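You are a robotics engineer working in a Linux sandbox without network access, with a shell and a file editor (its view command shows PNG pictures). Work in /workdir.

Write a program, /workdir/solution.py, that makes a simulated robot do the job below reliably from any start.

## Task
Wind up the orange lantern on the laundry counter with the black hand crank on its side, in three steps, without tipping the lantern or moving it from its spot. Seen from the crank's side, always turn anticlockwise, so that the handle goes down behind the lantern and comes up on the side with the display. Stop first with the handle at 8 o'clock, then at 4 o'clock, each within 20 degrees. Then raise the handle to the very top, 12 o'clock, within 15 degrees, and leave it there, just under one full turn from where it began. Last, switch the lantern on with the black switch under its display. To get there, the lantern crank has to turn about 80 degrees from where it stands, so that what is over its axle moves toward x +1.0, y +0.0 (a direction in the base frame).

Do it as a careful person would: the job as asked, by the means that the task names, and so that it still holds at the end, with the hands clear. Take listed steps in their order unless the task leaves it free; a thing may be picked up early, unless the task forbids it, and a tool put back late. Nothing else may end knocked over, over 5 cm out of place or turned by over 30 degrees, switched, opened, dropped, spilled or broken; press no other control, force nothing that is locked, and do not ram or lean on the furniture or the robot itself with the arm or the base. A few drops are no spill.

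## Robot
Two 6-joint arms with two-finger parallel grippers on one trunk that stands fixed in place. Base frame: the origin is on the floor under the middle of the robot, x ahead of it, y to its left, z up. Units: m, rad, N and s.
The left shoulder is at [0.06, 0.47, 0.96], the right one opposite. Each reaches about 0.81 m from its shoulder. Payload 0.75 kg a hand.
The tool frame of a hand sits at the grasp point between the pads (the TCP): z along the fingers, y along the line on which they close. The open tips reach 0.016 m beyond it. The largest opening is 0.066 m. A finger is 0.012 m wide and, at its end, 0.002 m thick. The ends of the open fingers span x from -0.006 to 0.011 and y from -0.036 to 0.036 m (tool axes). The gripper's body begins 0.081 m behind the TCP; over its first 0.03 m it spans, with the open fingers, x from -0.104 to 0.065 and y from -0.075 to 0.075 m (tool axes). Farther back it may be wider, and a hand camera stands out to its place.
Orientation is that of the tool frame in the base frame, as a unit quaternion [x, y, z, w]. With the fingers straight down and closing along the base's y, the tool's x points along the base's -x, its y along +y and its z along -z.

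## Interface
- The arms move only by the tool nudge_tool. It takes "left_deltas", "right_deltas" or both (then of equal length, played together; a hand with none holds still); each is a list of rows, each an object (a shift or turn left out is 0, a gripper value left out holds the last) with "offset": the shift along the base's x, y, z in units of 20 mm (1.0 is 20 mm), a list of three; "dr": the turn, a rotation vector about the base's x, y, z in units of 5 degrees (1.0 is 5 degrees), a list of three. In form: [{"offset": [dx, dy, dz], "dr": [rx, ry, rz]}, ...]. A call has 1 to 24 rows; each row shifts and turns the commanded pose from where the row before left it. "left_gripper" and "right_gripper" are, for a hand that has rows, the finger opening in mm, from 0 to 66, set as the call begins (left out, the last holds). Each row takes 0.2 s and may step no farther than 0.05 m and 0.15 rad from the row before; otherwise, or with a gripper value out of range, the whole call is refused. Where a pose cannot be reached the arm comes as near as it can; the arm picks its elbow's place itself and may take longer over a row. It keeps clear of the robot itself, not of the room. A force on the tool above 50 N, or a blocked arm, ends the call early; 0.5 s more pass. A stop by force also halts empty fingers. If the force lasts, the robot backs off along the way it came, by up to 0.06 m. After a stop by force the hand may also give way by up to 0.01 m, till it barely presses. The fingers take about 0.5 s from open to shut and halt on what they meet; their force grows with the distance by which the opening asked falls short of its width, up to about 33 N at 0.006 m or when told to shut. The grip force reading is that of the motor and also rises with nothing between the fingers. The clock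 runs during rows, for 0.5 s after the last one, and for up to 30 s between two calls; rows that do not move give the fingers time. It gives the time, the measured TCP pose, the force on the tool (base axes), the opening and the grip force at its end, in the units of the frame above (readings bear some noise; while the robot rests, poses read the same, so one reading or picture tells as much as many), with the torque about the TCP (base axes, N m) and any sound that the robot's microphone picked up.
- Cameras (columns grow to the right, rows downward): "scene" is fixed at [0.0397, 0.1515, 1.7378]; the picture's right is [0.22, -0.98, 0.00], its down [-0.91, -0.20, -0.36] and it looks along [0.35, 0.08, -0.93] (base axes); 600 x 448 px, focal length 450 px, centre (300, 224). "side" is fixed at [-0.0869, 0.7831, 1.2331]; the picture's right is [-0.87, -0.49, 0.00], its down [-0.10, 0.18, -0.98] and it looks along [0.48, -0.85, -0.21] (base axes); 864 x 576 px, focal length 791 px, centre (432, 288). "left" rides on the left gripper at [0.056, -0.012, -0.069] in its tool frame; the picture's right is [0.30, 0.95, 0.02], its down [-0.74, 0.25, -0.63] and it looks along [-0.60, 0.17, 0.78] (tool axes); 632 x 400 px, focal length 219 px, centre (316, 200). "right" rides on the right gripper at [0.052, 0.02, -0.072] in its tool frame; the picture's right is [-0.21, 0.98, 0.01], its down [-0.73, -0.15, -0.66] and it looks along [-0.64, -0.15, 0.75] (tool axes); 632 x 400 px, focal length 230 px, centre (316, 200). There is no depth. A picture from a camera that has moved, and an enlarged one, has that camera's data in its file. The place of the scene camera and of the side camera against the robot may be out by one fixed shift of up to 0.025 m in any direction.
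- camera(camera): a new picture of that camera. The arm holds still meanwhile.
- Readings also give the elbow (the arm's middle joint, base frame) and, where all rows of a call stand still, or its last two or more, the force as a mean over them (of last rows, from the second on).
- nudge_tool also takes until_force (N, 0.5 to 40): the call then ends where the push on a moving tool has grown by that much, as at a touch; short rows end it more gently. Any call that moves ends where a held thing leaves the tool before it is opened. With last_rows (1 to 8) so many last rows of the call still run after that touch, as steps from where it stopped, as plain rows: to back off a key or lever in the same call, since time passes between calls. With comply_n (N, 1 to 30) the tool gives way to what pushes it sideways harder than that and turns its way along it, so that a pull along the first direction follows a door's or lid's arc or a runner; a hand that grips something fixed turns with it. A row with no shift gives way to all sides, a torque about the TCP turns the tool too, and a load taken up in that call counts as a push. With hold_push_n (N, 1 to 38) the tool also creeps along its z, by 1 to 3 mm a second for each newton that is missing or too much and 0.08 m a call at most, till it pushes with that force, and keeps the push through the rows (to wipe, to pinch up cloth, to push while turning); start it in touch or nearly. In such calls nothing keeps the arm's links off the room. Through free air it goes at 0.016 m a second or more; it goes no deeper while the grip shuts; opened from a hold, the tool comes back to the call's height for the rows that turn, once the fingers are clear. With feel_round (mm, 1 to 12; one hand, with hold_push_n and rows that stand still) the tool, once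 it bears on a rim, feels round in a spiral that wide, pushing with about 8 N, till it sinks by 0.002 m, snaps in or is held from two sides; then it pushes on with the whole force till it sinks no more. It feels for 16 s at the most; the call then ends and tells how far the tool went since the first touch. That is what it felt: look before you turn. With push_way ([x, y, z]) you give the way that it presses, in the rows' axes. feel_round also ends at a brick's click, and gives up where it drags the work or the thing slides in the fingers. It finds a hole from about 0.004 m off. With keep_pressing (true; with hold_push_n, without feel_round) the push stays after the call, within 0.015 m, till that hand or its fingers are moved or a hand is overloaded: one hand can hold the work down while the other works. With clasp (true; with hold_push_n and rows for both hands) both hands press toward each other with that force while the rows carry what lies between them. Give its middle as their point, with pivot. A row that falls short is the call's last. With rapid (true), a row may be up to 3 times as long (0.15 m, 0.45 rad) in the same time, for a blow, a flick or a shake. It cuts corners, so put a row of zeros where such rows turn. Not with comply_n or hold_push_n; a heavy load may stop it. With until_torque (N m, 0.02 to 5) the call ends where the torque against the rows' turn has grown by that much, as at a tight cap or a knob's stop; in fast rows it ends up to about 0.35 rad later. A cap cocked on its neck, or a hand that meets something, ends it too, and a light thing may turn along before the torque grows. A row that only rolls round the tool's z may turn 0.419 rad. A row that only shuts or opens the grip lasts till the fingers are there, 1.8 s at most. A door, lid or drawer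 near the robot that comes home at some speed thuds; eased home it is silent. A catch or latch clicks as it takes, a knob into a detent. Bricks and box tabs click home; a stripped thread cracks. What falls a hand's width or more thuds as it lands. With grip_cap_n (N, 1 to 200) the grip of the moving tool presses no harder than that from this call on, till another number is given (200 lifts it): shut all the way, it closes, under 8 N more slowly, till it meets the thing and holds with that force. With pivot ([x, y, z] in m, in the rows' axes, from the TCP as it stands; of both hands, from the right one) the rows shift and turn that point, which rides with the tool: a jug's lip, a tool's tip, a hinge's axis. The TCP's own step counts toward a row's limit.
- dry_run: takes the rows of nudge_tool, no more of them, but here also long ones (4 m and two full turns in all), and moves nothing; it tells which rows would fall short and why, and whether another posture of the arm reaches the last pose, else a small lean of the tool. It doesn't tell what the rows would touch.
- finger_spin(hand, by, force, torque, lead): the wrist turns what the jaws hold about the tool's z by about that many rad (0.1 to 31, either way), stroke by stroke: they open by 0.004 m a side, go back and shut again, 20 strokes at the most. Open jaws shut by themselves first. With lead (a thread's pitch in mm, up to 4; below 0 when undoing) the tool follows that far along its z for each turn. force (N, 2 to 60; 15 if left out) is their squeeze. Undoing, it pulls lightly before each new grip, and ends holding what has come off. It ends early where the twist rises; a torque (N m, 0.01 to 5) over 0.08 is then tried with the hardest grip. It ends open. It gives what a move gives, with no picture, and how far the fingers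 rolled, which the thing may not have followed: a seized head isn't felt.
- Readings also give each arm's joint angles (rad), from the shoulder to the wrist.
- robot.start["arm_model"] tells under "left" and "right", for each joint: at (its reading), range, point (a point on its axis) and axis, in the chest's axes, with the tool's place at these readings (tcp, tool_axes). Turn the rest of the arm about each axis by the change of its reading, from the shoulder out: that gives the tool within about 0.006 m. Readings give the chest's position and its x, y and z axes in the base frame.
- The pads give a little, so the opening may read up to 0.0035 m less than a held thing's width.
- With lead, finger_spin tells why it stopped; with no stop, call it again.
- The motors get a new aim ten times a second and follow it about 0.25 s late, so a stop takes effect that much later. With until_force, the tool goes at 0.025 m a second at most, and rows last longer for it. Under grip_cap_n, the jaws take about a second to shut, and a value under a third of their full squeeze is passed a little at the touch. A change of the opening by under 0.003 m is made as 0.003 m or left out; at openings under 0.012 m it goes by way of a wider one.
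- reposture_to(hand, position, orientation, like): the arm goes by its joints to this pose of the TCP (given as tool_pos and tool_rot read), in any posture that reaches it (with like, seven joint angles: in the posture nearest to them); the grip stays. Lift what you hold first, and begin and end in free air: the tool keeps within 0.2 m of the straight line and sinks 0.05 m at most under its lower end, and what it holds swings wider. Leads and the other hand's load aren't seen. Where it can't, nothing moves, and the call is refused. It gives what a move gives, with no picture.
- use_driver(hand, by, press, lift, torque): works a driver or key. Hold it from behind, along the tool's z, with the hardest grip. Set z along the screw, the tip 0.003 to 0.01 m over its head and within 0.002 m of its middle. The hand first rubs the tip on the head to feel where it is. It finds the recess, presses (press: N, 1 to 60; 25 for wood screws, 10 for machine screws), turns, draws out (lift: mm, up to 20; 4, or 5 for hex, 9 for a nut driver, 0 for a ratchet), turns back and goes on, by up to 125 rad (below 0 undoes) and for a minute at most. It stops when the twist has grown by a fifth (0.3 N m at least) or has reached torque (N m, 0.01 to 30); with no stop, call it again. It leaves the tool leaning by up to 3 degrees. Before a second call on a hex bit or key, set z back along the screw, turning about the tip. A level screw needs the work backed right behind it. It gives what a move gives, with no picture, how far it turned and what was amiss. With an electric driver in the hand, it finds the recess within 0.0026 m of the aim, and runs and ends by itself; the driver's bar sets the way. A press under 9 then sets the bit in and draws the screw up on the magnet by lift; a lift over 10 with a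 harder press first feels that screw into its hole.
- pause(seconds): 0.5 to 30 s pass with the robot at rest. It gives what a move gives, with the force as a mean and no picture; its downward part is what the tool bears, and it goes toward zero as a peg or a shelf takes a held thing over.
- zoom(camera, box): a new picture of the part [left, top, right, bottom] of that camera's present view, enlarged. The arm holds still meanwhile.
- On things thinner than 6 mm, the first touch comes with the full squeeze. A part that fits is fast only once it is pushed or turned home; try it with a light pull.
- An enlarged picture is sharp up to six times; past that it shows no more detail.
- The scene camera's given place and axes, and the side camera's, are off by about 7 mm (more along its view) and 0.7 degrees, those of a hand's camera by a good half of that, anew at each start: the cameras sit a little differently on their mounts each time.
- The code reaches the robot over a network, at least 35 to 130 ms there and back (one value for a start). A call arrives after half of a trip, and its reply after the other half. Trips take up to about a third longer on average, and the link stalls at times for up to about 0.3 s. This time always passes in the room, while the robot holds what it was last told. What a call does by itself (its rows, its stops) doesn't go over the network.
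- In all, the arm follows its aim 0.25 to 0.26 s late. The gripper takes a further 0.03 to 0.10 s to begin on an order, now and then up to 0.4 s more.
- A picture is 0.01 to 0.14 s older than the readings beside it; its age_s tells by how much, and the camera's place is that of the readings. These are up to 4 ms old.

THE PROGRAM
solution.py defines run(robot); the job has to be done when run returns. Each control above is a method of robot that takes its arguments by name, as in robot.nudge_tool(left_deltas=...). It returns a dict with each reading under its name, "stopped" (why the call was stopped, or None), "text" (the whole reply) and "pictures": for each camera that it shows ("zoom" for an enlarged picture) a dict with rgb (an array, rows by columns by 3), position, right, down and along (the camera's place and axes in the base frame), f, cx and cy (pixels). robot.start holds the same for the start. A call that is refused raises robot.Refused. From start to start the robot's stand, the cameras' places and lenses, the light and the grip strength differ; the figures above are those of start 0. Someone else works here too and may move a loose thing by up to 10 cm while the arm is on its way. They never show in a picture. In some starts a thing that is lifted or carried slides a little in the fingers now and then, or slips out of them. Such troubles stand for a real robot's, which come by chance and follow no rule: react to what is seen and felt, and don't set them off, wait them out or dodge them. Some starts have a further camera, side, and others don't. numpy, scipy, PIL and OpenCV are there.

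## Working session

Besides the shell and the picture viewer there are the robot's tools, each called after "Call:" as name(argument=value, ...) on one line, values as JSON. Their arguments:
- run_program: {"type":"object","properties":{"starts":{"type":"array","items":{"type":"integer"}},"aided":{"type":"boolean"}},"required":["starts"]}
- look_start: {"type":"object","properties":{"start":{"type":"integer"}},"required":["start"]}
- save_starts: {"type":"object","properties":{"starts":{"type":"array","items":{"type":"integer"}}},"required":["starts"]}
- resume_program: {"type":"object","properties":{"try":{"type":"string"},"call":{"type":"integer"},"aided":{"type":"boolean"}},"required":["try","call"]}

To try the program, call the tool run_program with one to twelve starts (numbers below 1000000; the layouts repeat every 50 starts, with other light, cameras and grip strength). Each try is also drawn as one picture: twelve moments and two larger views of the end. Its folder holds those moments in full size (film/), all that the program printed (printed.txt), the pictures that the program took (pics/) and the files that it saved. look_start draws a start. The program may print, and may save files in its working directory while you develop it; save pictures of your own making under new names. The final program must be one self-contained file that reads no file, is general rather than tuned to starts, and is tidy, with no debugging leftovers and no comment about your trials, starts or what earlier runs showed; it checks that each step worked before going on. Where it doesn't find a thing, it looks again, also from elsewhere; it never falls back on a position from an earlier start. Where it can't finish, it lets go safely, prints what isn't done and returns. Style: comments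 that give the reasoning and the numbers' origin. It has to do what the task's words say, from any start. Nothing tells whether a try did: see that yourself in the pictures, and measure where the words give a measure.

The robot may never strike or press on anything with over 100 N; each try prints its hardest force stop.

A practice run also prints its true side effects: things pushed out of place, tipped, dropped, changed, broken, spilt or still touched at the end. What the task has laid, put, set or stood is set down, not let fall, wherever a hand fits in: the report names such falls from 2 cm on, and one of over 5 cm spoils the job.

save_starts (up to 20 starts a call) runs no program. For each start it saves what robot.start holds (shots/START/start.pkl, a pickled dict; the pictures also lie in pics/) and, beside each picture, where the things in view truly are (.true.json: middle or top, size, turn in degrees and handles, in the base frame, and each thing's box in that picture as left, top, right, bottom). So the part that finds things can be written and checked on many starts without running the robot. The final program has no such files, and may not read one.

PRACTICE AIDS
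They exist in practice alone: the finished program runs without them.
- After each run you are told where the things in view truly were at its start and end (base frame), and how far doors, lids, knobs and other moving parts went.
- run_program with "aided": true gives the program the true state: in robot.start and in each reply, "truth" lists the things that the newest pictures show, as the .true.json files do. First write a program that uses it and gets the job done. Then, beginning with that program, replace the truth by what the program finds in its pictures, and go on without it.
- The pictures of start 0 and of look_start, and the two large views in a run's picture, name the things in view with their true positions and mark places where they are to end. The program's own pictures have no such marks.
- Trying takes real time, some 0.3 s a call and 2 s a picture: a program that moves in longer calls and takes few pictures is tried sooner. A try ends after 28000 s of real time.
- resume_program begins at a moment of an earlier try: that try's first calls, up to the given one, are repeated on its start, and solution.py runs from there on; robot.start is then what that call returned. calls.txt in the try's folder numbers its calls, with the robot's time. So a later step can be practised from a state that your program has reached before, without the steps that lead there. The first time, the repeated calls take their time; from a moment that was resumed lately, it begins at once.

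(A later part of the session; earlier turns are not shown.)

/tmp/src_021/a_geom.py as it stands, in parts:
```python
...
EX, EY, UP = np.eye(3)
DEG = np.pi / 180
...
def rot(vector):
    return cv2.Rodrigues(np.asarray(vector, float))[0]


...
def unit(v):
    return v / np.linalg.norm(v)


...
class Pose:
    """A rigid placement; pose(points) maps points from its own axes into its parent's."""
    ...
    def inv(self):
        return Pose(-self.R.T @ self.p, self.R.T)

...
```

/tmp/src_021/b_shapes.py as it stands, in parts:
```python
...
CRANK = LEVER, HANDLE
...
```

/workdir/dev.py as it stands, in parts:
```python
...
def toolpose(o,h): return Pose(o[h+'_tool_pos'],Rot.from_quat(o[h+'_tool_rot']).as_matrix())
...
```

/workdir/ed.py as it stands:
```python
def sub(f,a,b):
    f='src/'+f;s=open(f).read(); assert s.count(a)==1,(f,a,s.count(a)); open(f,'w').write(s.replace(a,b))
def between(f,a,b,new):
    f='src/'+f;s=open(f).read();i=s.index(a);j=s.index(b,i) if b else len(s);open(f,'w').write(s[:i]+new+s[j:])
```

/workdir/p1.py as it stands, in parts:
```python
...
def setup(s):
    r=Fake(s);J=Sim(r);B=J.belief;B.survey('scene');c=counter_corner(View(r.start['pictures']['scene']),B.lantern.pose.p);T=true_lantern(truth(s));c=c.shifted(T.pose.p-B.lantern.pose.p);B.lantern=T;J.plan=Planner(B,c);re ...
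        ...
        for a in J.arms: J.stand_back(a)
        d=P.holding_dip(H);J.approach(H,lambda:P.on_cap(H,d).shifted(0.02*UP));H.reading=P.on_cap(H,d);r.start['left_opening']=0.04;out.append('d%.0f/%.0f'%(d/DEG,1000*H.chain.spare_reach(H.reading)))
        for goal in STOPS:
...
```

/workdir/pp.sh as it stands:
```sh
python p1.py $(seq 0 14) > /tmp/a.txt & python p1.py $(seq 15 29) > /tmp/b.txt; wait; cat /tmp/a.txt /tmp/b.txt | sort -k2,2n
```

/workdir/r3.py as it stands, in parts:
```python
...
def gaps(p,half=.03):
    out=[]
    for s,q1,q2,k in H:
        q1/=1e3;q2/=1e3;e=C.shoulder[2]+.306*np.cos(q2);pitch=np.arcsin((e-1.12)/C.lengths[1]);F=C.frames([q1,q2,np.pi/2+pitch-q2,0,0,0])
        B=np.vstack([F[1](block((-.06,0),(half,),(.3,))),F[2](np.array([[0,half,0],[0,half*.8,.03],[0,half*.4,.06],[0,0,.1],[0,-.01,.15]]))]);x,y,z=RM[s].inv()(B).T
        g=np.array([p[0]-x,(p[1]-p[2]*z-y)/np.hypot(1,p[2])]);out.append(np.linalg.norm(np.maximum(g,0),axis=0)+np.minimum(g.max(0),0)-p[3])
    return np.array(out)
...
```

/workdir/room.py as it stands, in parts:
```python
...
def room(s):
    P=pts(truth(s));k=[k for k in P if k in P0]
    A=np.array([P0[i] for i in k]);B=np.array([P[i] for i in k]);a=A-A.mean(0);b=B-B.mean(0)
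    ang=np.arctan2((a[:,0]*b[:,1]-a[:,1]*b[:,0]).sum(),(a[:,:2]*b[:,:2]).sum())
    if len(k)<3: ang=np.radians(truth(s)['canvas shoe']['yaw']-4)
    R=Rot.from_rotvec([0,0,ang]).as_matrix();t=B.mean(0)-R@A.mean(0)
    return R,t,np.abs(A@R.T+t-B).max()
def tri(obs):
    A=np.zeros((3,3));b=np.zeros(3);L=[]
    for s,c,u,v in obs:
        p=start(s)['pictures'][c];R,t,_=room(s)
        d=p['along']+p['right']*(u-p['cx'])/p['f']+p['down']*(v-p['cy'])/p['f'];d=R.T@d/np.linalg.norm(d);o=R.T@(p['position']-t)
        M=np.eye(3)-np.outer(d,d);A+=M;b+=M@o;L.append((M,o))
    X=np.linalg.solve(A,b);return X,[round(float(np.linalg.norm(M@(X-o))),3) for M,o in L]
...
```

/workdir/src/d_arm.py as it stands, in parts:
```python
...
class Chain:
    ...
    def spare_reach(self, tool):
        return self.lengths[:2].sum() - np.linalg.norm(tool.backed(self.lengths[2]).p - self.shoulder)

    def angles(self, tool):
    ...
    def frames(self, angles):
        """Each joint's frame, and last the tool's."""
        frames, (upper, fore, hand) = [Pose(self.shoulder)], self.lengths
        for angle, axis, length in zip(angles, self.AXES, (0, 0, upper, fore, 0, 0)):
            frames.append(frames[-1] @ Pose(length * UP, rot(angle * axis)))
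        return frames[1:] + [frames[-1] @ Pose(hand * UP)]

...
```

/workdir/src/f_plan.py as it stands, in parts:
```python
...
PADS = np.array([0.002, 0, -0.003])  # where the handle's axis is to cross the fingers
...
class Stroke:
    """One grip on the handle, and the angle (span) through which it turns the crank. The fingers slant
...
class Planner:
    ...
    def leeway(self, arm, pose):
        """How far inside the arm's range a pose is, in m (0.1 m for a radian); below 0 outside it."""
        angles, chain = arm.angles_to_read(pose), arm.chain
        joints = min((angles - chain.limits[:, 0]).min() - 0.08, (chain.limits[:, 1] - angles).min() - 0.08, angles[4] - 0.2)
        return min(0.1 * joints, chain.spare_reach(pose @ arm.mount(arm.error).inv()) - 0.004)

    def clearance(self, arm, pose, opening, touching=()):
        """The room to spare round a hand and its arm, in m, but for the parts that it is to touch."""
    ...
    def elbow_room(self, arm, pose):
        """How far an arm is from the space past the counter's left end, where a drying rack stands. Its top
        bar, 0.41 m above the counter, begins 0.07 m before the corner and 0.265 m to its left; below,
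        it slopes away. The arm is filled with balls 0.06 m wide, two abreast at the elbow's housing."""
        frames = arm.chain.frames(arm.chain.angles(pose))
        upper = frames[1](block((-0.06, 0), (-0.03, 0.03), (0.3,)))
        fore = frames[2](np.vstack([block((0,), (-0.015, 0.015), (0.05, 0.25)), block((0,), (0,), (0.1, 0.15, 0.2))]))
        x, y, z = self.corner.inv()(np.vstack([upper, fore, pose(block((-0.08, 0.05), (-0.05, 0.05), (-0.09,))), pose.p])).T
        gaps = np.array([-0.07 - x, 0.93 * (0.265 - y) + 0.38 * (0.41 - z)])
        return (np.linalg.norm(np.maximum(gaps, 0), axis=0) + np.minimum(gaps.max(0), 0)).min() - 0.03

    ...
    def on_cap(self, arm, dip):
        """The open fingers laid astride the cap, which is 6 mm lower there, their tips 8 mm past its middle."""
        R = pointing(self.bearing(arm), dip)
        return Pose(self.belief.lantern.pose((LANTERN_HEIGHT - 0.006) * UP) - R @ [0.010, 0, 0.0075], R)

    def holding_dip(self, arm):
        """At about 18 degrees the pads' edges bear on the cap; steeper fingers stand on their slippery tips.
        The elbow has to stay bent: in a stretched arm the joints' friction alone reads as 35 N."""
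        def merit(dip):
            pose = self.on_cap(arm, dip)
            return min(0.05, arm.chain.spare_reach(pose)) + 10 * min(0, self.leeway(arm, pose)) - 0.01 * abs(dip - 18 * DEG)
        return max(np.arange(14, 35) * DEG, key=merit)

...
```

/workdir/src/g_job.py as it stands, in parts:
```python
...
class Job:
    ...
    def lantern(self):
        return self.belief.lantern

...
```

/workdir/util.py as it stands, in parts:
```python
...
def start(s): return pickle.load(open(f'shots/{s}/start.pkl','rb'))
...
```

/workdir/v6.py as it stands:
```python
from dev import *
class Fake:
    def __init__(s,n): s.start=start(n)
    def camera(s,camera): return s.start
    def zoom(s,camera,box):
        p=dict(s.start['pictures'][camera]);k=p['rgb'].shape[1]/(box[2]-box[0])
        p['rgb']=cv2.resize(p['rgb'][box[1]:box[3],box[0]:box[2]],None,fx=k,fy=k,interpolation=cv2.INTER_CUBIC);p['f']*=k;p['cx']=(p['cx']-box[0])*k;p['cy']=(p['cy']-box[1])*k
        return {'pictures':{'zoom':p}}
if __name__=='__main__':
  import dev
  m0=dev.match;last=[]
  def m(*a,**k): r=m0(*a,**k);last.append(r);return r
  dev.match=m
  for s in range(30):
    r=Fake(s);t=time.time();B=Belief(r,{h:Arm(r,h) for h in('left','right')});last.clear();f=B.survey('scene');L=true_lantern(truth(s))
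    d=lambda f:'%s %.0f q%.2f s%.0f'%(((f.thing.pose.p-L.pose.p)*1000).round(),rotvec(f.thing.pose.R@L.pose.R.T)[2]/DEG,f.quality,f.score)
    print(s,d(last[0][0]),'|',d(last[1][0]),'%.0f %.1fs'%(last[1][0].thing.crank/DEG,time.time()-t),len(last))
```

View /workdir/runs/029_start2/film.png

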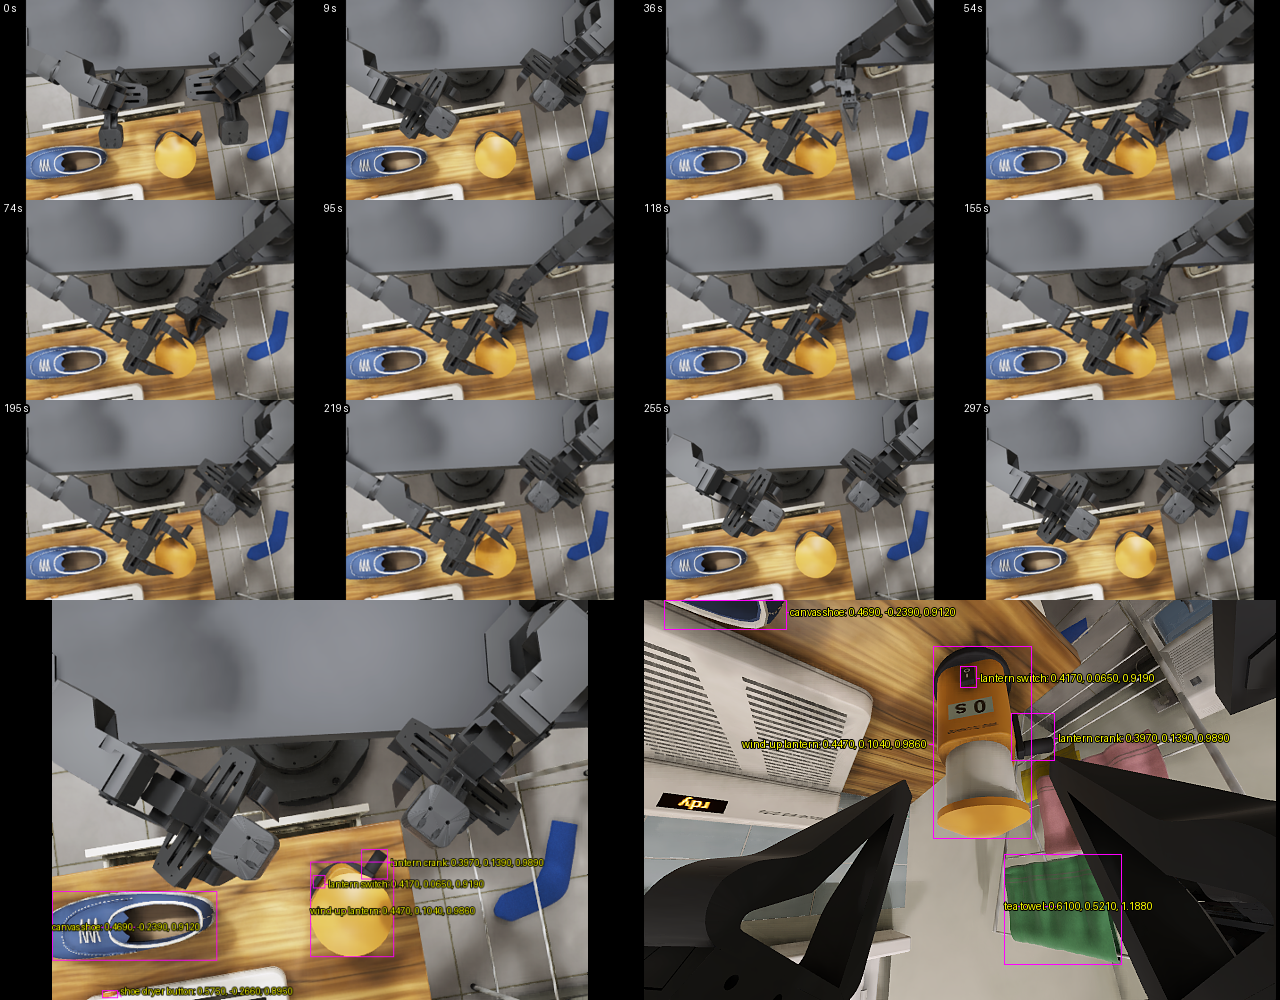

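```bash
cd /workdir && cat util.py | head -40; grep -B3 -A2 leant runs/029_start16/trace.txt | cut -c1-150; grep -l leant runs/*/trace.txt runs/*/calls.txt; cat > k1.py <<'E'
from p1 import *
import re
for d in sorted(glob.glob('runs/0[2-9]*_start*/log.pkl')):
    log=pickle.load(open(d,'rb'));s=int(re.search(r'start(\d+)',d)[1])
    if s>=30 or not isinstance(log,list): continue
    r,J,B,P=setup(s);L=J.worker;rows=[]
    for e in log:
        if e.get('hand')=='left':
            pose=toolpose(e['o'],'left');k=P.elbow_room(L,pose);lean=[x for x in e['o'] if 'leant' in x]
            rows.append((k,e['o']['time_s'],lean,P.corner.inv()(e['o']['left_elbow']).round(3),L.chain.angles(pose)[:3].round(2)))
    print(d,'min %.0f'%(1000*min(x[0] for x in rows)),min(rows,key=lambda x:x[0])[1:])
    for x in rows:
        if x[2]: print('    ','%.0f'%(x[0]*1000),*x[1:])
E
python k1.py
```

```text
import json,pickle,glob,numpy as np,cv2
from PIL import Image
from scipy.spatial.transform import Rotation as Rot
np.set_printoptions(precision=4,suppress=True,linewidth=200)
def truth(s):
    th={}
    for f in glob.glob(f'shots/{s}/pics/*.true.json'):
        for t in json.load(open(f))['things']: th[t['name']]=t
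    return th
def start(s): return pickle.load(open(f'shots/{s}/start.pkl','rb'))
def loadpic(f):
    p=json.load(open(f[:-4]+'.json'))
    p={k:(np.array(v) if isinstance(v,list) else v) for k,v in p.items()}
    p['rgb']=np.array(Image.open(f).convert('RGB'));return p
def proj(p,X):
    d=np.array(X)-p['position'];z=d@p['along']
    return np.stack([p['cx']+p['f']*(d@p['right'])/z,p['cy']+p['f']*(d@p['down'])/z],-1)
def tile(ims,n,out,W=2000):
    ims=[Image.fromarray(i) for i in ims]
    w=max(i.size[0] for i in ims);h=max(i.size[1] for i in ims)
    M=Image.new('RGB',(w*n,h*((len(ims)+n-1)//n)))
    for i,im in enumerate(ims): M.paste(im,(i%n*w,i//n*h))
    M.thumbnail((W,W),Image.LANCZOS);M.save(out)
#   sweep q0.71 crank 121.3 sup 0.72 99 || crank 120.9 sw -10.0 d[0 0] yaw +1 tilt 0
# stop 121.27073862698226 || crank 120.9 sw -10.0 d[0 0] yaw +1 tilt 0
STROKE 42/30:40 e3 True
NOTE None {'the left upper arm leant on something, up to 6 N': ''}
 82.4 l 18  err [1.3 1.  3.6] [-0.2 -0.7  0.3] F [16 -6 -4] w 0.0402 || crank 121.0 sw -10.0 d[0 0] yaw +1 tilt 0
   pic 13 q0.66 n359 [ 0.3 -0.7  1. ] [-0.1  0.1  0.1  0. ] crank 121.3 sup 0.50 111 || crank 121.0 sw -10.0 d[0 0] yaw +1 tilt 0
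runs/017_start3/trace.txt
runs/018_start13/trace.txt
runs/018_start3/trace.txt
runs/018_start6/trace.txt
runs/019_start3/trace.txt
runs/028_start6/trace.txt
runs/029_start16/trace.txt
runs/020_start1/log.pkl min 33 (54.7, [], array([-0.068,  0.214,  0.242]), array([-0.34,  1.04,  0.8 ]))
runs/021_start1/log.pkl min 34 (51.1, [], array([-0.076,  0.213,  0.254]), array([-0.36,  0.99,  0.87]))
runs/021_start3/log.pkl min 11 (71.5, [], array([-0.061,  0.208,  0.304]), array([-0.38,  0.76,  1.28]))
runs/021_start6/log.pkl min 84 (4.5, [], array([-0.241,  0.318,  0.389]), array([-0.89, -0.01,  1.52]))
runs/022_start1/log.pkl min 34 (47.1, [], array([-0.073,  0.212,  0.249]), array([-0.35,  1.01,  0.84]))Traceback (most recent call last):
  File "/workdir/k1.py", line 11, in <module>
    print(d,'min %.0f'%(1000*min(x[0] for x in rows)),min(rows,key=lambda x:x[0])[1:])
                             ~~~^^^^^^^^^^^^^^^^^^^^
ValueError: min() iterable argument is empty
```

```bash
cd /workdir && cat room.py r4.py | head -80; ls shots/6/pics shots/16/pics; ls shots/*/pics/*side.png | wc -l
```

```text
from util import *
def pts(th):
    o={}
    for n in('tea towel','hand towel'):
        if n in th:
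            for i,c in enumerate(th[n]['own_corners']): o[n,i]=c
    if 'shoe dryer button' in th: o['b']=th['shoe dryer button']['centre']
    if 'canvas shoe' in th: o['s']=th['canvas shoe']['centre']
    return o
P0=pts(truth(0))
def room(s):
    P=pts(truth(s));k=[k for k in P if k in P0]
    A=np.array([P0[i] for i in k]);B=np.array([P[i] for i in k]);a=A-A.mean(0);b=B-B.mean(0)
    ang=np.arctan2((a[:,0]*b[:,1]-a[:,1]*b[:,0]).sum(),(a[:,:2]*b[:,:2]).sum())
    if len(k)<3: ang=np.radians(truth(s)['canvas shoe']['yaw']-4)
    R=Rot.from_rotvec([0,0,ang]).as_matrix();t=B.mean(0)-R@A.mean(0)
    return R,t,np.abs(A@R.T+t-B).max()
def tri(obs):
    A=np.zeros((3,3));b=np.zeros(3);L=[]
    for s,c,u,v in obs:
        p=start(s)['pictures'][c];R,t,_=room(s)
        d=p['along']+p['right']*(u-p['cx'])/p['f']+p['down']*(v-p['cy'])/p['f'];d=R.T@d/np.linalg.norm(d);o=R.T@(p['position']-t)
        M=np.eye(3)-np.outer(d,d);A+=M;b+=M@o;L.append((M,o))
    X=np.linalg.solve(A,b);return X,[round(float(np.linalg.norm(M@(X-o))),3) for M,o in L]
if __name__=='__main__':
    top=tri([(17,'side',686,135),(24,'side',631,90),(15,'side',178,159),(9,'side',816,69)])
    mid=tri([(17,'side',714,492),(24,'side',670,380),(10,'side',211,239),(8,'side',266,222)])
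    cor=tri([(17,'scene',302,170),(25,'scene',297,191),(0,'scene',283,255),(0,'side',360,505),(8,'side',420,412)])
    print(top,mid,cor)
    y0=np.arctan2(0.12,0.99);R0=Rot.from_rotvec([0,0,y0]).as_matrix()
    print('rack in counter frame',R0.T@(top[0]-cor[0]),R0.T@(mid[0]-cor[0]),[R0.T@(np.array(c)-cor[0]) for c in truth(0)['tea towel']['own_corners']])
    for s in range(30):
        R,t,e=room(s);c=R@cor[0]+t;Rr=R@R0;L=truth(s)['wind-up lantern'];T=R@top[0]+t
        print(s,round(e,3),'yaw %.1f'%np.degrees(np.arctan2(Rr[1,0],Rr[0,0])),'corner',c.round(3),'lantern',(Rr.T@(L['centre']-c))[:2].round(3),L['yaw'],'rack',T.round(3),'az %.0f'%np.degrees(np.arctan2(T[1]-.47,T[0]-.06)),'lant az %.0f'%np.degrees(np.arctan2(L['centre'][1]-.47,L['centre'][0]-.06)),(T-L['centre'])[:2].round(3))
from p1 import *
H=[(3,-225,601,'f'),(3,-276,751,'u'),(3,-162,902,'u'),(6,-270,450,'f'),(6,-398,602,'u'),(6,-384,752,'u'),(6,-230,895,'u'),(13,-502,899,'f'),(13,-552,1048,'f'),(13,-569,1200,'u'),(3,-150,451,'n'),(3,-119,1049,'n')]
S={s:setup(s) for s in(3,6,13)}
for s,q1,q2,k in H:
    r,A,B,P=S[s];C=A['left'].chain;q1/=1e3;q2/=1e3;e=C.shoulder[2]+.306*np.cos(q2);pitch=np.arcsin((e-1.12)/C.lengths[1]);print(k,round(1000*P.elbow_room(A['left'],C.tool([q1,q2,np.pi/2+pitch-q2,-2,1,0]))),end=' ')
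shots/16/pics:
000_left.json
000_left.png
000_left.true.json
000_right.json
000_right.png
000_right.true.json
000_scene.json
000_scene.png
000_scene.true.json
000_side.json
000_side.png
000_side.true.json

shots/6/pics:
000_left.json
000_left.png
000_left.true.json
000_right.json
000_right.png
000_right.true.json
000_scene.json
000_scene.png
000_scene.true.json
000_side.json
000_side.png
000_side.true.json
30
```

```bash
cd /workdir && cat > k1.py <<'E'
from p1 import *
from room import room,tri
import re
top=tri([(17,'side',686,135),(24,'side',631,90),(15,'side',178,159),(9,'side',816,69)])[0]
mid=tri([(17,'side',714,492),(24,'side',670,380),(10,'side',211,239),(8,'side',266,222)])[0]
for d in sorted(glob.glob('runs/01[789]*_start*/log.pkl')+glob.glob('runs/02[1789]*_start*/log.pkl')):
    log=pickle.load(open(d,'rb'));s=int(re.search(r'start(\d+)',d)[1])
    if s>=30 or not isinstance(log,list): continue
    r,J,B,P=setup(s);L=J.worker;rows=[];R,t,_=room(s);T=R@top+t;M=R@mid+t
    for e in log:
        if e.get('hand')=='left':
            pose=toolpose(e['o'],'left');k=P.elbow_room(L,pose);lean=[x[9:12]+x[-5:] for x in e['o'] if 'leant' in x];F=L.chain.frames(L.chain.angles(pose))
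            rows.append((k,e['o']['time_s'],lean,(1000*F[1].inv()(T)).round(),(F[1].R.T@unit(M-T)).round(2),L.chain.angles(pose)[:3].round(2)))
    if not rows: continue
    print(d,'top in corner',P.corner.inv()(T).round(3),'\n  min %.0f'%(1000*min(x[0] for x in rows)),*min(rows,key=lambda x:x[0])[1:])
    for x in rows:
        if x[2]: print('    ','%.0f'%(x[0]*1000),*x[1:])
E
python k1.py
```

```text
runs/017_start1/log.pkl top in corner [-0.06   0.3    0.414] 
  min 23 91.2 [] [-150.   72.  386.] [ 0.79  0.39 -0.47] [-0.29  1.03  0.71]
runs/017_start19/log.pkl top in corner [-0.054  0.302  0.414] 
  min -1 82.3 [] [-124.   57.  390.] [ 0.71  0.39 -0.58] [-0.32  0.89  0.94]
runs/017_start3/log.pkl top in corner [-0.057  0.301  0.414] 
  min -11 90.9 ['upp 14 N'] [-98.  59. 366.] [ 0.62  0.39 -0.68] [-0.23  0.77  1.16]
     -2 78.2 ['uppo 9 N'] [-127.   62.  357.] [ 0.67  0.39 -0.63] [-0.25  0.85  1.06]
     9 83.3 ['upp 10 N'] [ 38.  72. 375.] [ 0.31  0.39 -0.87] [-0.3   0.39  1.42]
     -11 90.9 ['upp 14 N'] [-98.  59. 366.] [ 0.62  0.39 -0.68] [-0.23  0.77  1.16]
     -8 120.4 ['upp 11 N'] [-124.   57.  358.] [ 0.67  0.39 -0.63] [-0.22  0.84  0.86]
runs/018_start13/log.pkl top in corner [-0.056  0.304  0.414] 
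  min -27 41.8 ['foro 4 N'] [-66.   1. 454.] [ 0.68  0.39 -0.63] [-0.5   0.9   0.78]
     -27 41.8 ['foro 4 N'] [-66.   1. 454.] [ 0.68  0.39 -0.63] [-0.5   0.9   0.78]
     -3 58.8 ['foro 7 N'] [-133.   17.  439.] [ 0.75  0.38 -0.54] [-0.55  1.05  0.49]
     22 60.8 ['foro 7 N'] [-135.   61.  434.] [ 0.72  0.37 -0.58] [-0.69  1.05  0.49]
     -1 75.6 ['uppo 5 N'] [-198.   22.  413.] [ 0.82  0.38 -0.42] [-0.57  1.2   0.2 ]
runs/018_start3/log.pkl top in corner [-0.057  0.301  0.414] 
  min -11 40.0 [] [ 25.  44. 380.] [ 0.41  0.39 -0.82] [-0.15  0.45  1.52]
     -10 60.0 ['foro 5 N'] [-36.  58. 378.] [ 0.5   0.39 -0.77] [-0.23  0.6   1.29]
     20 62.1 ['foro 5 N'] [-46.  92. 370.] [ 0.44  0.38 -0.81] [-0.42  0.6   1.28]
     -4 76.8 ['uppo 6 N'] [-94.  67. 366.] [ 0.6   0.39 -0.7 ] [-0.28  0.75  1.04]
     17 78.7 ['uppo 5 N'] [-103.   93.  358.] [ 0.56  0.38 -0.74] [-0.42  0.75  1.04]
     -11 96.0 ['uppo 6 N'] [-144.   46.  353.] [ 0.72  0.39 -0.57] [-0.16  0.9   0.77]
     36 98.8 ['uppo 4 N'] [-155.   92.  339.] [ 0.66  0.38 -0.64] [-0.42  0.9   0.77]
runs/018_start6/log.pkl top in corner [-0.055  0.303  0.414] 
  min -9 82.8 ['uppo 4 N'] [-147.   48.  346.] [ 0.69  0.39 -0.6 ] [-0.23  0.9   0.78]
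     -3 38.9 ['foro 5 N'] [ 15.  55. 375.] [ 0.35  0.39 -0.85] [-0.27  0.45  1.52]
     20 41.2 ['foro 5 N'] [ -2.  96. 367.] [ 0.27  0.37 -0.89] [-0.51  0.45  1.53]
     5 50.9 ['uppo 5 N'] [-49.  77. 368.] [ 0.44  0.38 -0.82] [-0.4   0.6   1.29]
     23 52.6 ['uppo 5 N'] [-58.  95. 362.] [ 0.4   0.37 -0.84] [-0.51  0.6   1.28]
     -3 64.2 ['uppo 4 N'] [-103.   75.  357.] [ 0.56  0.38 -0.74] [-0.38  0.75  1.04]
     16 66.2 ['uppo 4 N'] [-110.   95.  350.] [ 0.52  0.37 -0.77] [-0.51  0.75  1.04]
     -9 82.8 ['uppo 4 N'] [-147.   48.  346.] [ 0.69  0.39 -0.6 ] [-0.23  0.9   0.78]
     41 85.7 ['uppo 4 N'] [-161.   95.  330.] [ 0.63  0.37 -0.68] [-0.51  0.9   0.77]
runs/019_start3/log.pkl top in corner [-0.057  0.301  0.414] 
  min -11 95.0 ['upp 15 N'] [-99.  59. 366.] [ 0.62  0.39 -0.67] [-0.23  0.77  1.15]
     -3 82.6 ['upp 10 N'] [-125.   62.  357.] [ 0.67  0.39 -0.64] [-0.25  0.84  1.08]
     9 87.4 ['uppo 9 N'] [ 38.  72. 375.] [ 0.31  0.39 -0.87] [-0.3   0.39  1.42]
     -11 95.0 ['upp 15 N'] [-99.  59. 366.] [ 0.62  0.39 -0.67] [-0.23  0.77  1.15]
     -10 124.7 ['upp 12 N'] [-121.   56.  360.] [ 0.67  0.39 -0.63] [-0.22  0.83  0.87]
runs/021_start1/log.pkl top in corner [-0.06   0.3    0.414] 
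  min 34 51.1 [] [-138.   88.  388.] [ 0.76  0.39 -0.52] [-0.36  0.99  0.87]
runs/021_start3/log.pkl top in corner [-0.057  0.301  0.414] 
  min 11 71.5 [] [-102.   86.  360.] [ 0.57  0.39 -0.72] [-0.38  0.76  1.28]
runs/021_start6/log.pkl top in corner [-0.055  0.303  0.414] 
  min 84 4.5 [] [115. 147. 330.] [-0.28  0.29 -0.92] [-0.89 -0.01  1.52]
runs/027_start1/log.pkl top in corner [-0.06   0.3    0.414] 
  min 46 53.8 [] [-55. 101. 405.] [ 0.62  0.39 -0.68] [-0.41  0.77  1.05]
runs/027_start3/log.pkl top in corner [-0.057  0.301  0.414] 
  min 11 94.8 [] [-33.  84. 373.] [ 0.43  0.39 -0.81] [-0.37  0.57  1.38]
runs/028_start1/log.pkl top in corner [-0.06   0.3    0.414] 
  min 27 156.8 [] [-183.   71.  372.] [ 0.83  0.39 -0.39] [-0.29  1.11  0.95]
runs/028_start3/log.pkl top in corner [-0.057  0.301  0.414] 
  min 43 5.9 [] [147. 109. 337.] [-0.1   0.37 -0.92] [-0.52  0.04  1.47]
runs/028_start6/log.pkl top in corner [-0.055  0.303  0.414] 
  min 2 168.6 ['uppo 9 N'] [-39.  77. 369.] [ 0.41  0.38 -0.83] [-0.4   0.57  1.41]
     2 168.6 ['uppo 9 N'] [-39.  77. 369.] [ 0.41  0.38 -0.83] [-0.4   0.57  1.41]
     5 174.7 ['uppo 8 N'] [-80.  81. 361.] [ 0.49  0.38 -0.78] [-0.42  0.68  1.12]
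runs/029_start0/log.pkl top in corner [-0.051  0.302  0.414] 
  min 9 123.7 [] [-87.  92. 352.] [ 0.5   0.39 -0.77] [-0.21  0.62  1.49]
runs/029_start10/log.pkl top in corner [-0.065  0.301  0.414] 
  min 44 56.0 [] [-26.  82. 419.] [ 0.54  0.39 -0.75] [-0.52  0.7   1.57]
runs/029_start16/log.pkl top in corner [-0.056  0.302  0.414] 
  min 3 152.5 [] [-35.  77. 366.] [ 0.37  0.39 -0.84] [-0.38  0.5   1.57]
     13 82.4 ['uppo 6 N'] [ -0.  90. 365.] [ 0.25  0.38 -0.89] [-0.47  0.39  1.85]
runs/029_start2/log.pkl top in corner [-0.054  0.302  0.414] 
  min 69 77.5 [] [-23. 156. 343.] [ 0.08  0.29 -0.95] [-0.87  0.36  2.05]
runs/029_start20/log.pkl top in corner [-0.066  0.3    0.414] 
  min 45 177.7 [] [-115.  106.  377.] [ 0.71  0.39 -0.58] [-0.32  0.89  1.06]
runs/029_start3/log.pkl top in corner [-0.057  0.301  0.414] 
  min 7 189.4 [] [-28.  78. 375.] [ 0.44  0.39 -0.81] [-0.34  0.56  1.26]
```

View /workdir/shots/17/pics/000_side.png

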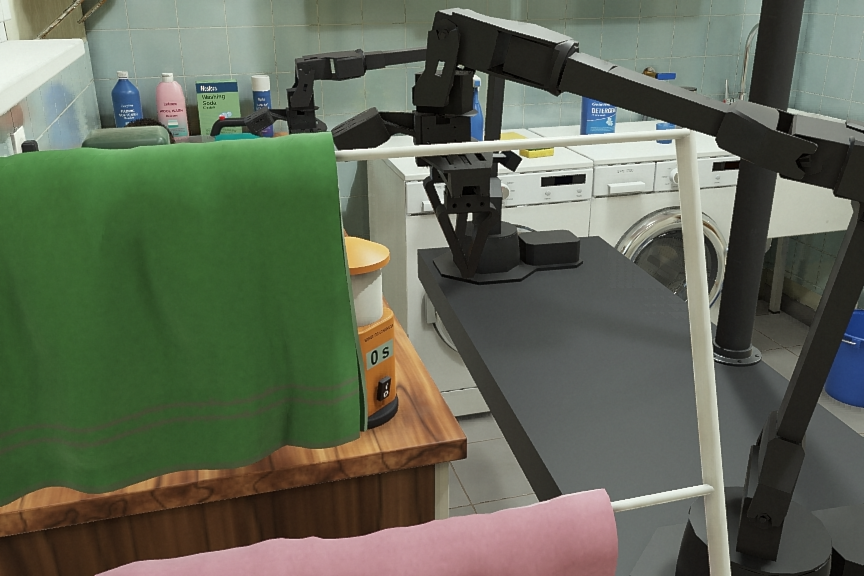

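```bash
cd /workdir && python - <<'E'
from ed import *
sub('f_plan.py',"np.minimum(gaps.max(0), 0)).min() - 0.03","np.minimum(gaps.max(0), 0)).min() - 0.048")
E
sed -i 's/J.approach(H,lambda:P.on_cap(H,d).shifted(0.02\*UP))/J.approach(H,lambda:P.on_cap(H,d).shifted(0.02*UP),rot(-d*EY)@(-0.05*UP))/' p1.py; sh pp.sh
```

```text
20 -147 d20/88 *46/58:16e4 42/58:11e8 42/58:11e8 42/58:11e7 42/58:16e4 42/54:16e3 | 42/54:20e5 42/50:20e5 42/46:27e3 42/38:27e3 42/38:27e11 | 42/42:29e11 50/42:29e10 58/46:29e10 58/50:29e8 | sw 0 20 e12 15s
27 -142 d21/125 *62/106:27e8 50/98:18e2 <none 0s> *42/58:12e12 42/58:12e11 42/54:12e11 | 42/54:20e7 42/46:20e4 42/46:27e3 42/38:27e3 34/38:27e9 | 46/46:38e3 58/50:38e3 58/38:19e9 58/42:19e8 | sw -10 20 e12 25s
13 -141 d24/161 *70/110:20e-0 70/94:7e-0 70/90:4e0 70/90:4e0 70/90:4e0 <j0.1 0s k3> *70/74:4e-1 no grip on the handle is within reach 5s
12 -139 d18/76 *38/54:20e7 38/54:20e10 38/54:20e9 38/50:20e10 | 38/50:30e9 42/46:45e3 38/38:45e6 | 26/38:38e5 26/38:38e1 62/46:38e0 | sw -10 20 e12 <none 7s> 23s
26 -138 d20/84 *30/118:27e10 42/98:18e3 <none 0s> *38/54:18e9 38/50:18e10 | 38/50:24e10 38/46:32e6 42/34:32e3 30/26:32e7 | 26/30:38e1 26/22:26e0 26/22:17e-0 26/30:17e0 26/38:17e1 | sw -10 25 e12 <none 7s> <j0.4 5s k17> <j0.4 0s k31> 36s
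17 -137 d19/78 *26/50:40e9 38/42:40e10 | 38/30:40e10 38/22:40e6 34/22:40e9 | 26/38:58e1 26/14:29e2 26/18:29e4 | sw -10 25 e12 21s
6 -126 d18/76 *26/118:27e6 <none 0s> *26/58:27e6 30/50:27e7 | 34/46:40e5 34/30:40e4 30/14:40e4 | 26/6:38e0 26/-10:19e3 26/-2:19e1 26/2:13e1 26/6:9e1 26/6:9e1 26/10:9e4 | sw 10 20 e12 33s
28 -125 d18/82 *26/58:40e-0 30/54:40e5 | 34/42:40e7 38/26:40e5 30/10:40e6 | 26/2:38e3 26/-6:26e2 26/-6:17e3 26/2:17e1 26/10:17e1 | sw 0 20 e12 <j0.4 0s k60> 19s
19 -97 d21/114 *42/42:80e2 | 42/30:60e2 42/6:60e3 | 42/-2:115e2 | sw 0 20 e12 <j0.2 9s k12> 19s
5 -96 d22/120 <j0.7 3s k11> *46/-38:40e3 54/-18:40e2 | 58/-22:24e9 *42/34:32e1 42/26:32e2 42/14:32e1 | 42/34:58e-0 46/38:29e7 46/42:29e6 | sw 0 20 e12 24s
15 -95 <j0.1 0s k-37> d19/80 *50/26:80e3 | 42/22:60e1 42/2:60e2 | 42/14:115e1 | sw 0 20 e12 <j0.2 9s k12> 20s
1 -94 d20/87 *34/46:80e8 | 38/18:40e10 38/22:80e6 | 34/2:115e9 | sw 0 20 e12 22s
11 -93 d19/91 *50/26:80e1 | 42/22:60e0 42/2:60e1 | 42/-2:115e0 | sw 0 20 e12 <j0.2 9s k13> 19s
21 -93 d20/82 *38/46:80e9 | 38/18:40e10 38/26:80e5 | 38/2:115e8 | sw 0 20 e12 <j0.2 8s k15> 21s
29 -92 d20/93 *42/114:40e7 46/82:20e8 *46/-26:20e5 | 54/-14:30e2 *42/38:45e-0 42/26:45e1 | 42/38:38e4 46/34:26e10 50/42:51e2 | sw 0 20 e12 <j0.2 3s k0> 33s
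24 -91 d15/49 *46/30:80e2 | 42/30:60e2 42/10:60e2 | 42/22:115e2 | sw 0 20 e12 15s
3 -91 d19/79 *38/-42:40e0 46/-30:20e6 50/-26:20e8 | 54/-22:24e6 *42/34:32e1 42/26:32e1 42/14:32e1 | <j0.1 1s k-6> *54/-42:38e2 *46/38:26e10 50/38:51e0 | sw 0 20 e12 <j0.2 3s k-4> 34s
0 -89 <j0.1 0s k-11> d14/39 <j0.7 2s k11> *42/-42:40e5 50/-18:40e2 | 62/-26:20e12 50/-18:25e3 50/-22:25e0 <none 6s> *42/34:50e-1 | 42/-50:58e1 50/42:29e7 50/46:29e6 | sw 0 20 e12 28s
9 -89 d21/108 *38/114:40e8 34/102:40e0 | <none 0s> *42/42:40e-1 42/30:40e-1 42/38:40e3 | 42/34:38e4 46/38:38e3 50/34:38e2 | sw 0 20 e12 23s
14 -87 d19/83 *46/18:80e1 | 42/22:60e1 42/22:60e3 | 42/-2:115e1 | sw 0 20 e12 <j0.2 8s k10> 24s
16 -86 d19/86 *58/106:40e7 *58/-42:20e6 62/-38:20e9 | 70/-30:20e11 66/-30:20e6 66/-30:20e3 62/-34:15e1 <j0.3 5s k3> *46/30:15e3 46/30:15e6 46/30:15e10 | 42/30:29e4 46/30:29e4 *34/118:58e5 | sw 0 20 e12 33s
23 -83 d15/43 *46/18:80e2 | 42/22:60e1 42/6:60e3 | 42/-2:115e2 | sw 0 20 e12 23s
10 -51 d23/135 *42/10:80e2 | 46/-10:30e8 46/-10:30e1 42/-14:30e3 42/-22:30e5 | *42/14:115e1 | sw -40 20 e12 23s
22 -46 d20/106 *38/14:80e5 | 46/-10:30e8 46/-10:30e1 42/-14:30e2 42/-22:30e5 | 38/-30:58e10 46/-46:57e11 | sw -50 20 e6 20s
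8 -45 d22/129 *38/106:80e10 | 34/50:40e9 34/38:40e3 42/46:40e5 | 30/66:58e9 30/74:57e9 | sw -40 20 e12 18s
4 -41 d20/88 *38/106:80e10 | 42/58:40e4 34/42:40e2 38/50:40e1 | 26/62:58e8 26/74:57e9 | sw -50 20 e6 17s
18 -40 d19/93 *38/106:80e10 | 38/50:30e9 42/42:30e4 42/38:30e2 34/38:30e8 | 26/58:58e7 26/74:57e9 | sw -50 20 e5 14s
2 -37 d18/67 *38/106:80e10 | 34/50:40e9 38/46:40e2 34/42:40e5 | 26/58:58e9 26/70:57e9 | sw -50 20 e4 15s
7 -36 d18/66 *34/102:80e10 | 38/54:40e5 42/50:40e2 30/34:40e4 | 26/58:58e5 26/114:57e7 | sw -60 20 e-1 17s
25 -35 d16/51 *38/110:80e9 | 34/50:40e6 34/42:40e2 34/42:40e2 | 26/58:58e7 26/110:57e7 | sw -50 20 e-0 17s
```

```bash
cd /workdir && cat > k2.py <<'E'
from p1 import *
s=int(sys.argv[1]);r,J,B,P=setup(s);L=J.worker;H=J.holder;H.reading=P.on_cap(H,P.holding_dip(H));r.start['left_opening']=0.04
print(L.chain.lengths,L.chain.shoulder,L.chain.limits.T)
for flip in (0,1):
  for c in map(int,sys.argv[2:]):
    B.lantern.crank=c*DEG;print('crank',c,'flip',flip,' roll -60..140')
    for sl in range(20,96,6):
        row=''
        for ro in range(-60,141,8):
            p=Stroke(sl*DEG,ro*DEG).pose(B.lantern)
            if flip: p=p@Pose(PADS)@Pose(R=rot(np.pi*UP))@Pose(-PADS)
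            v=[L.chain.spare_reach(p)-0.004,P.leeway(L,p)+1e-6,P.clearance(L,p,0.04,CRANK),P.elbow_room(L,p)/2];k=int(np.argmin(v));m=v[k]*1000
            row+=' %s%-2d'%('RJCK'[k],min(m,99)) if m>=0 else ' %s%-2d'%('rjck'[k],-m) if m>-12 else ' .  '
        if row.strip(' .'): print('%2d'%sl,row)
E
python k2.py 13 60 90 120 150 180 210
```

```text
[0.3059 0.3    0.1997] [0.06   0.4701 0.9599] [[-3.0543 -1.6194 -0.1611 -3.0543 -1.8326 -3.0543]
 [ 3.0543  1.4174  2.9107  3.0543  2.1991  3.0543]]
crank 60 flip 0  roll -60..140
56  .   .   .   .   .   .   .   .   .   .   .   .   .   .   .   .   .   .   j11 j11 .   .   .   .   .   .  
62  .   .   .   .   .   .   .   .   .   .   .   .   .   .   .   .   j8  k3  j8  k3  j2  j11 .   .   .   .  
68  .   .   .   .   .   .   .   .   .   .   .   .   .   .   .   r8  k0  j1  k0  k1  c0  c6  .   .   .   .  
74  .   .   .   .   .   .   .   .   .   .   .   .   .   .   .   c5  C2  j8  K4  K2  c6  c9  .   .   .   .  
80  .   .   .   .   .   .   .   .   .   .   .   .   .   .   .   .   c4  .   c0  C0  c9  .   .   .   .   .  
86  .   .   .   .   .   .   .   .   .   .   .   .   .   .   .   .   .   c11 c9  c8  c11 .   .   .   .   .  
crank 90 flip 0  roll -60..140
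62  .   .   .   .   .   .   .   .   .   .   .   .   .   .   .   .   .   j3  j8  c8  .   .   .   .   .   .  
68  .   .   .   .   .   .   .   .   .   .   .   .   .   .   .   r10 c2  j3  k0  c8  .   .   .   .   .   .  
74  .   .   .   .   .   .   .   .   .   .   .   .   .   .   .   c11 c8  .   C1  c9  .   .   .   .   .   .  
80  .   .   .   .   .   .   .   .   .   .   .   .   .   .   .   .   .   j10 c6  .   .   .   .   .   .   .  
crank 120 flip 0  roll -60..140
62  .   .   .   .   .   .   .   .   .   .   .   .   .   .   .   .   j5  c11 .   .   .   .   .   .   .   .  
68  .   .   .   .   .   .   .   .   .   .   .   .   .   .   .   c5  k0  .   .   .   .   .   .   .   .   .  
74  .   .   .   .   .   .   .   .   .   .   .   .   .   .   .   c11 c3  c9  .   .   .   .   .   .   .   .  
80  .   .   .   .   .   .   .   .   .   .   .   .   .   .   .   .   c10 c8  .   .   .   .   .   .   .   .  
crank 150 flip 0  roll -60..140
56  .   .   .   .   .   .   .   .   .   .   .   .   .   .   .   .   c4  .   .   .   .   .   .   .   .   .  
62  .   .   .   .   .   .   .   .   .   .   .   .   .   .   .   k2  c6  .   .   .   .   .   .   .   .   .  
68  .   .   .   .   .   .   .   .   .   .   .   .   .   .   c0  k0  c9  .   .   .   .   .   .   .   .   .  
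74  .   .   .   .   .   .   .   .   .   .   .   .   .   .   c5  C2  c11 .   .   .   .   .   .   .   .   .  
80  .   .   .   .   .   .   .   .   .   .   .   .   .   .   c11 c2  c11 .   .   .   .   .   .   .   .   .  
86  .   .   .   .   .   .   .   .   .   .   .   .   .   .   .   c9  c11 .   .   .   .   .   .   .   .   .  
crank 180 flip 0  roll -60..140
50  .   .   .   .   .   .   .   .   .   .   .   .   .   .   .   j7  k9  .   .   .   .   .   .   .   .   .  
56  .   .   .   .   .   .   .   .   .   .   .   .   .   .   k4  k7  k7  .   .   .   .   .   .   .   .   .  
62  .   .   .   .   .   .   .   .   .   .   .   .   .   j10 k4  k2  .   .   .   .   .   .   .   .   .   .  
68  .   .   .   .   .   .   .   .   .   .   .   .   .   k0  K0  K0  .   .   .   .   .   .   .   .   .   .  
74  .   .   .   .   .   .   .   .   .   .   .   .   r11 C2  C2  K3  j6  .   .   .   .   .   .   .   .   .  
80  .   .   .   .   .   .   .   .   .   .   .   .   .   c0  C2  C3  c7  .   .   .   .   .   .   .   .   .  
86  .   .   .   .   .   .   .   .   .   .   .   .   .   c7  c0  c0  .   .   .   .   .   .   .   .   .   .  
92  .   .   .   .   .   .   .   .   .   .   .   .   .   .   c5  c5  .   .   .   .   .   .   .   .   .   .  
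crank 210 flip 0  roll -60..140
50  .   .   .   .   .   .   .   .   .   .   .   .   .   j11 k11 k9  j10 c10 .   .   .   .   .   .   .   .  
56  .   .   .   .   .   .   .   .   .   .   .   .   .   k7  k5  k7  .   c8  .   .   .   .   .   .   .   .  
62  .   .   .   .   .   .   .   .   .   .   .   .   j6  k2  k4  k4  j9  c7  .   .   .   .   .   .   .   .  
68  .   .   .   .   .   .   .   .   .   .   .   .   k0  K0  k0  k0  j2  c6  .   .   .   .   .   .   .   .  
74  .   .   .   .   .   .   .   .   .   .   .   .   K3  K3  K3  K3  K3  c5  .   .   .   .   .   .   .   .  
80  .   .   .   .   .   .   .   .   .   .   .   r11 C5  C5  C7  K7  C7  c5  .   .   .   .   .   .   .   .  
86  .   .   .   .   .   .   .   .   .   .   .   r8  c0  c0  C1  J0  J2  c7  .   .   .   .   .   .   .   .  
92  .   .   .   .   .   .   .   .   .   .   .   .   c5  c5  c4  j10 j5  .   .   .   .   .   .   .   .   .  
crank 60 flip 1  roll -60..140
62  .   .   .   .   .   .   .   .   .   .   .   .   .   .   .   .   j8  k3  k4  k3  j4  .   .   .   .   .  
68  .   .   .   .   .   .   .   .   .   .   .   .   .   .   .   r10 c5  c5  c5  c5  c6  c9  .   .   .   .  
crank 90 flip 1  roll -60..140
62  .   .   .   .   .   .   .   .   .   .   .   .   .   .   .   .   .   j6  j4  c8  .   .   .   .   .   .  
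68  .   .   .   .   .   .   .   .   .   .   .   .   .   .   .   .   .   c11 c9  c8  .   .   .   .   .   .  
crank 120 flip 1  roll -60..140
62  .   .   .   .   .   .   .   .   .   .   .   .   .   .   .   .   j9  c11 .   .   .   .   .   .   .   .  
68  .   .   .   .   .   .   .   .   .   .   .   .   .   .   .   .   c11 c10 .   .   .   .   .   .   .   .  
crank 150 flip 1  roll -60..140
56  .   .   .   .   .   .   .   .   .   .   .   .   .   .   .   .   j8  .   .   .   .   .   .   .   .   .  
62  .   .   .   .   .   .   .   .   .   .   .   .   .   .   .   k2  c5  .   .   .   .   .   .   .   .   .  
68  .   .   .   .   .   .   .   .   .   .   .   .   .   .   c10 c6  c8  .   .   .   .   .   .   .   .   .  
74  .   .   .   .   .   .   .   .   .   .   .   .   .   .   .   .   c11 .   .   .   .   .   .   .   .   .  
crank 180 flip 1  roll -60..140
50  .   .   .   .   .   .   .   .   .   .   .   .   .   .   .   .   k8  .   .   .   .   .   .   .   .   .  
56  .   .   .   .   .   .   .   .   .   .   .   .   .   .   j6  k8  k8  .   .   .   .   .   .   .   .   .  
62  .   .   .   .   .   .   .   .   .   .   .   .   .   j10 k5  k4  c3  .   .   .   .   .   .   .   .   .  
68  .   .   .   .   .   .   .   .   .   .   .   .   .   c3  k0  k0  c1  .   .   .   .   .   .   .   .   .  
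74  .   .   .   .   .   .   .   .   .   .   .   .   .   c11 c4  c1  c1  .   .   .   .   .   .   .   .   .  
80  .   .   .   .   .   .   .   .   .   .   .   .   .   .   .   c5  c5  .   .   .   .   .   .   .   .   .  
86  .   .   .   .   .   .   .   .   .   .   .   .   .   .   .   c9  c11 .   .   .   .   .   .   .   .   .  
crank 210 flip 1  roll -60..140
44  .   .   .   .   .   .   .   .   .   .   .   .   .   .   .   k11 .   .   .   .   .   .   .   .   .   .  
50  .   .   .   .   .   .   .   .   .   .   .   .   .   .   k11 k10 k9  c10 .   .   .   .   .   .   .   .  
56  .   .   .   .   .   .   .   .   .   .   .   .   .   k8  k6  k7  k8  c9  .   .   .   .   .   .   .   .  
62  .   .   .   .   .   .   .   .   .   .   .   .   r6  k3  k4  k5  k5  c8  .   .   .   .   .   .   .   .  
68  .   .   .   .   .   .   .   .   .   .   .   .   k1  K0  k1  k1  k2  c6  .   .   .   .   .   .   .   .  
74  .   .   .   .   .   .   .   .   .   .   .   .   c4  C2  K2  K2  K2  c6  .   .   .   .   .   .   .   .  
80  .   .   .   .   .   .   .   .   .   .   .   .   c8  C0  K6  K6  K6  c5  .   .   .   .   .   .   .   .  
86  .   .   .   .   .   .   .   .   .   .   .   .   .   c2  C1  J0  J2  c5  .   .   .   .   .   .   .   .  
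92  .   .   .   .   .   .   .   .   .   .   .   .   .   c6  c4  j9  j5  c11 .   .   .   .   .   .   .   .  
```

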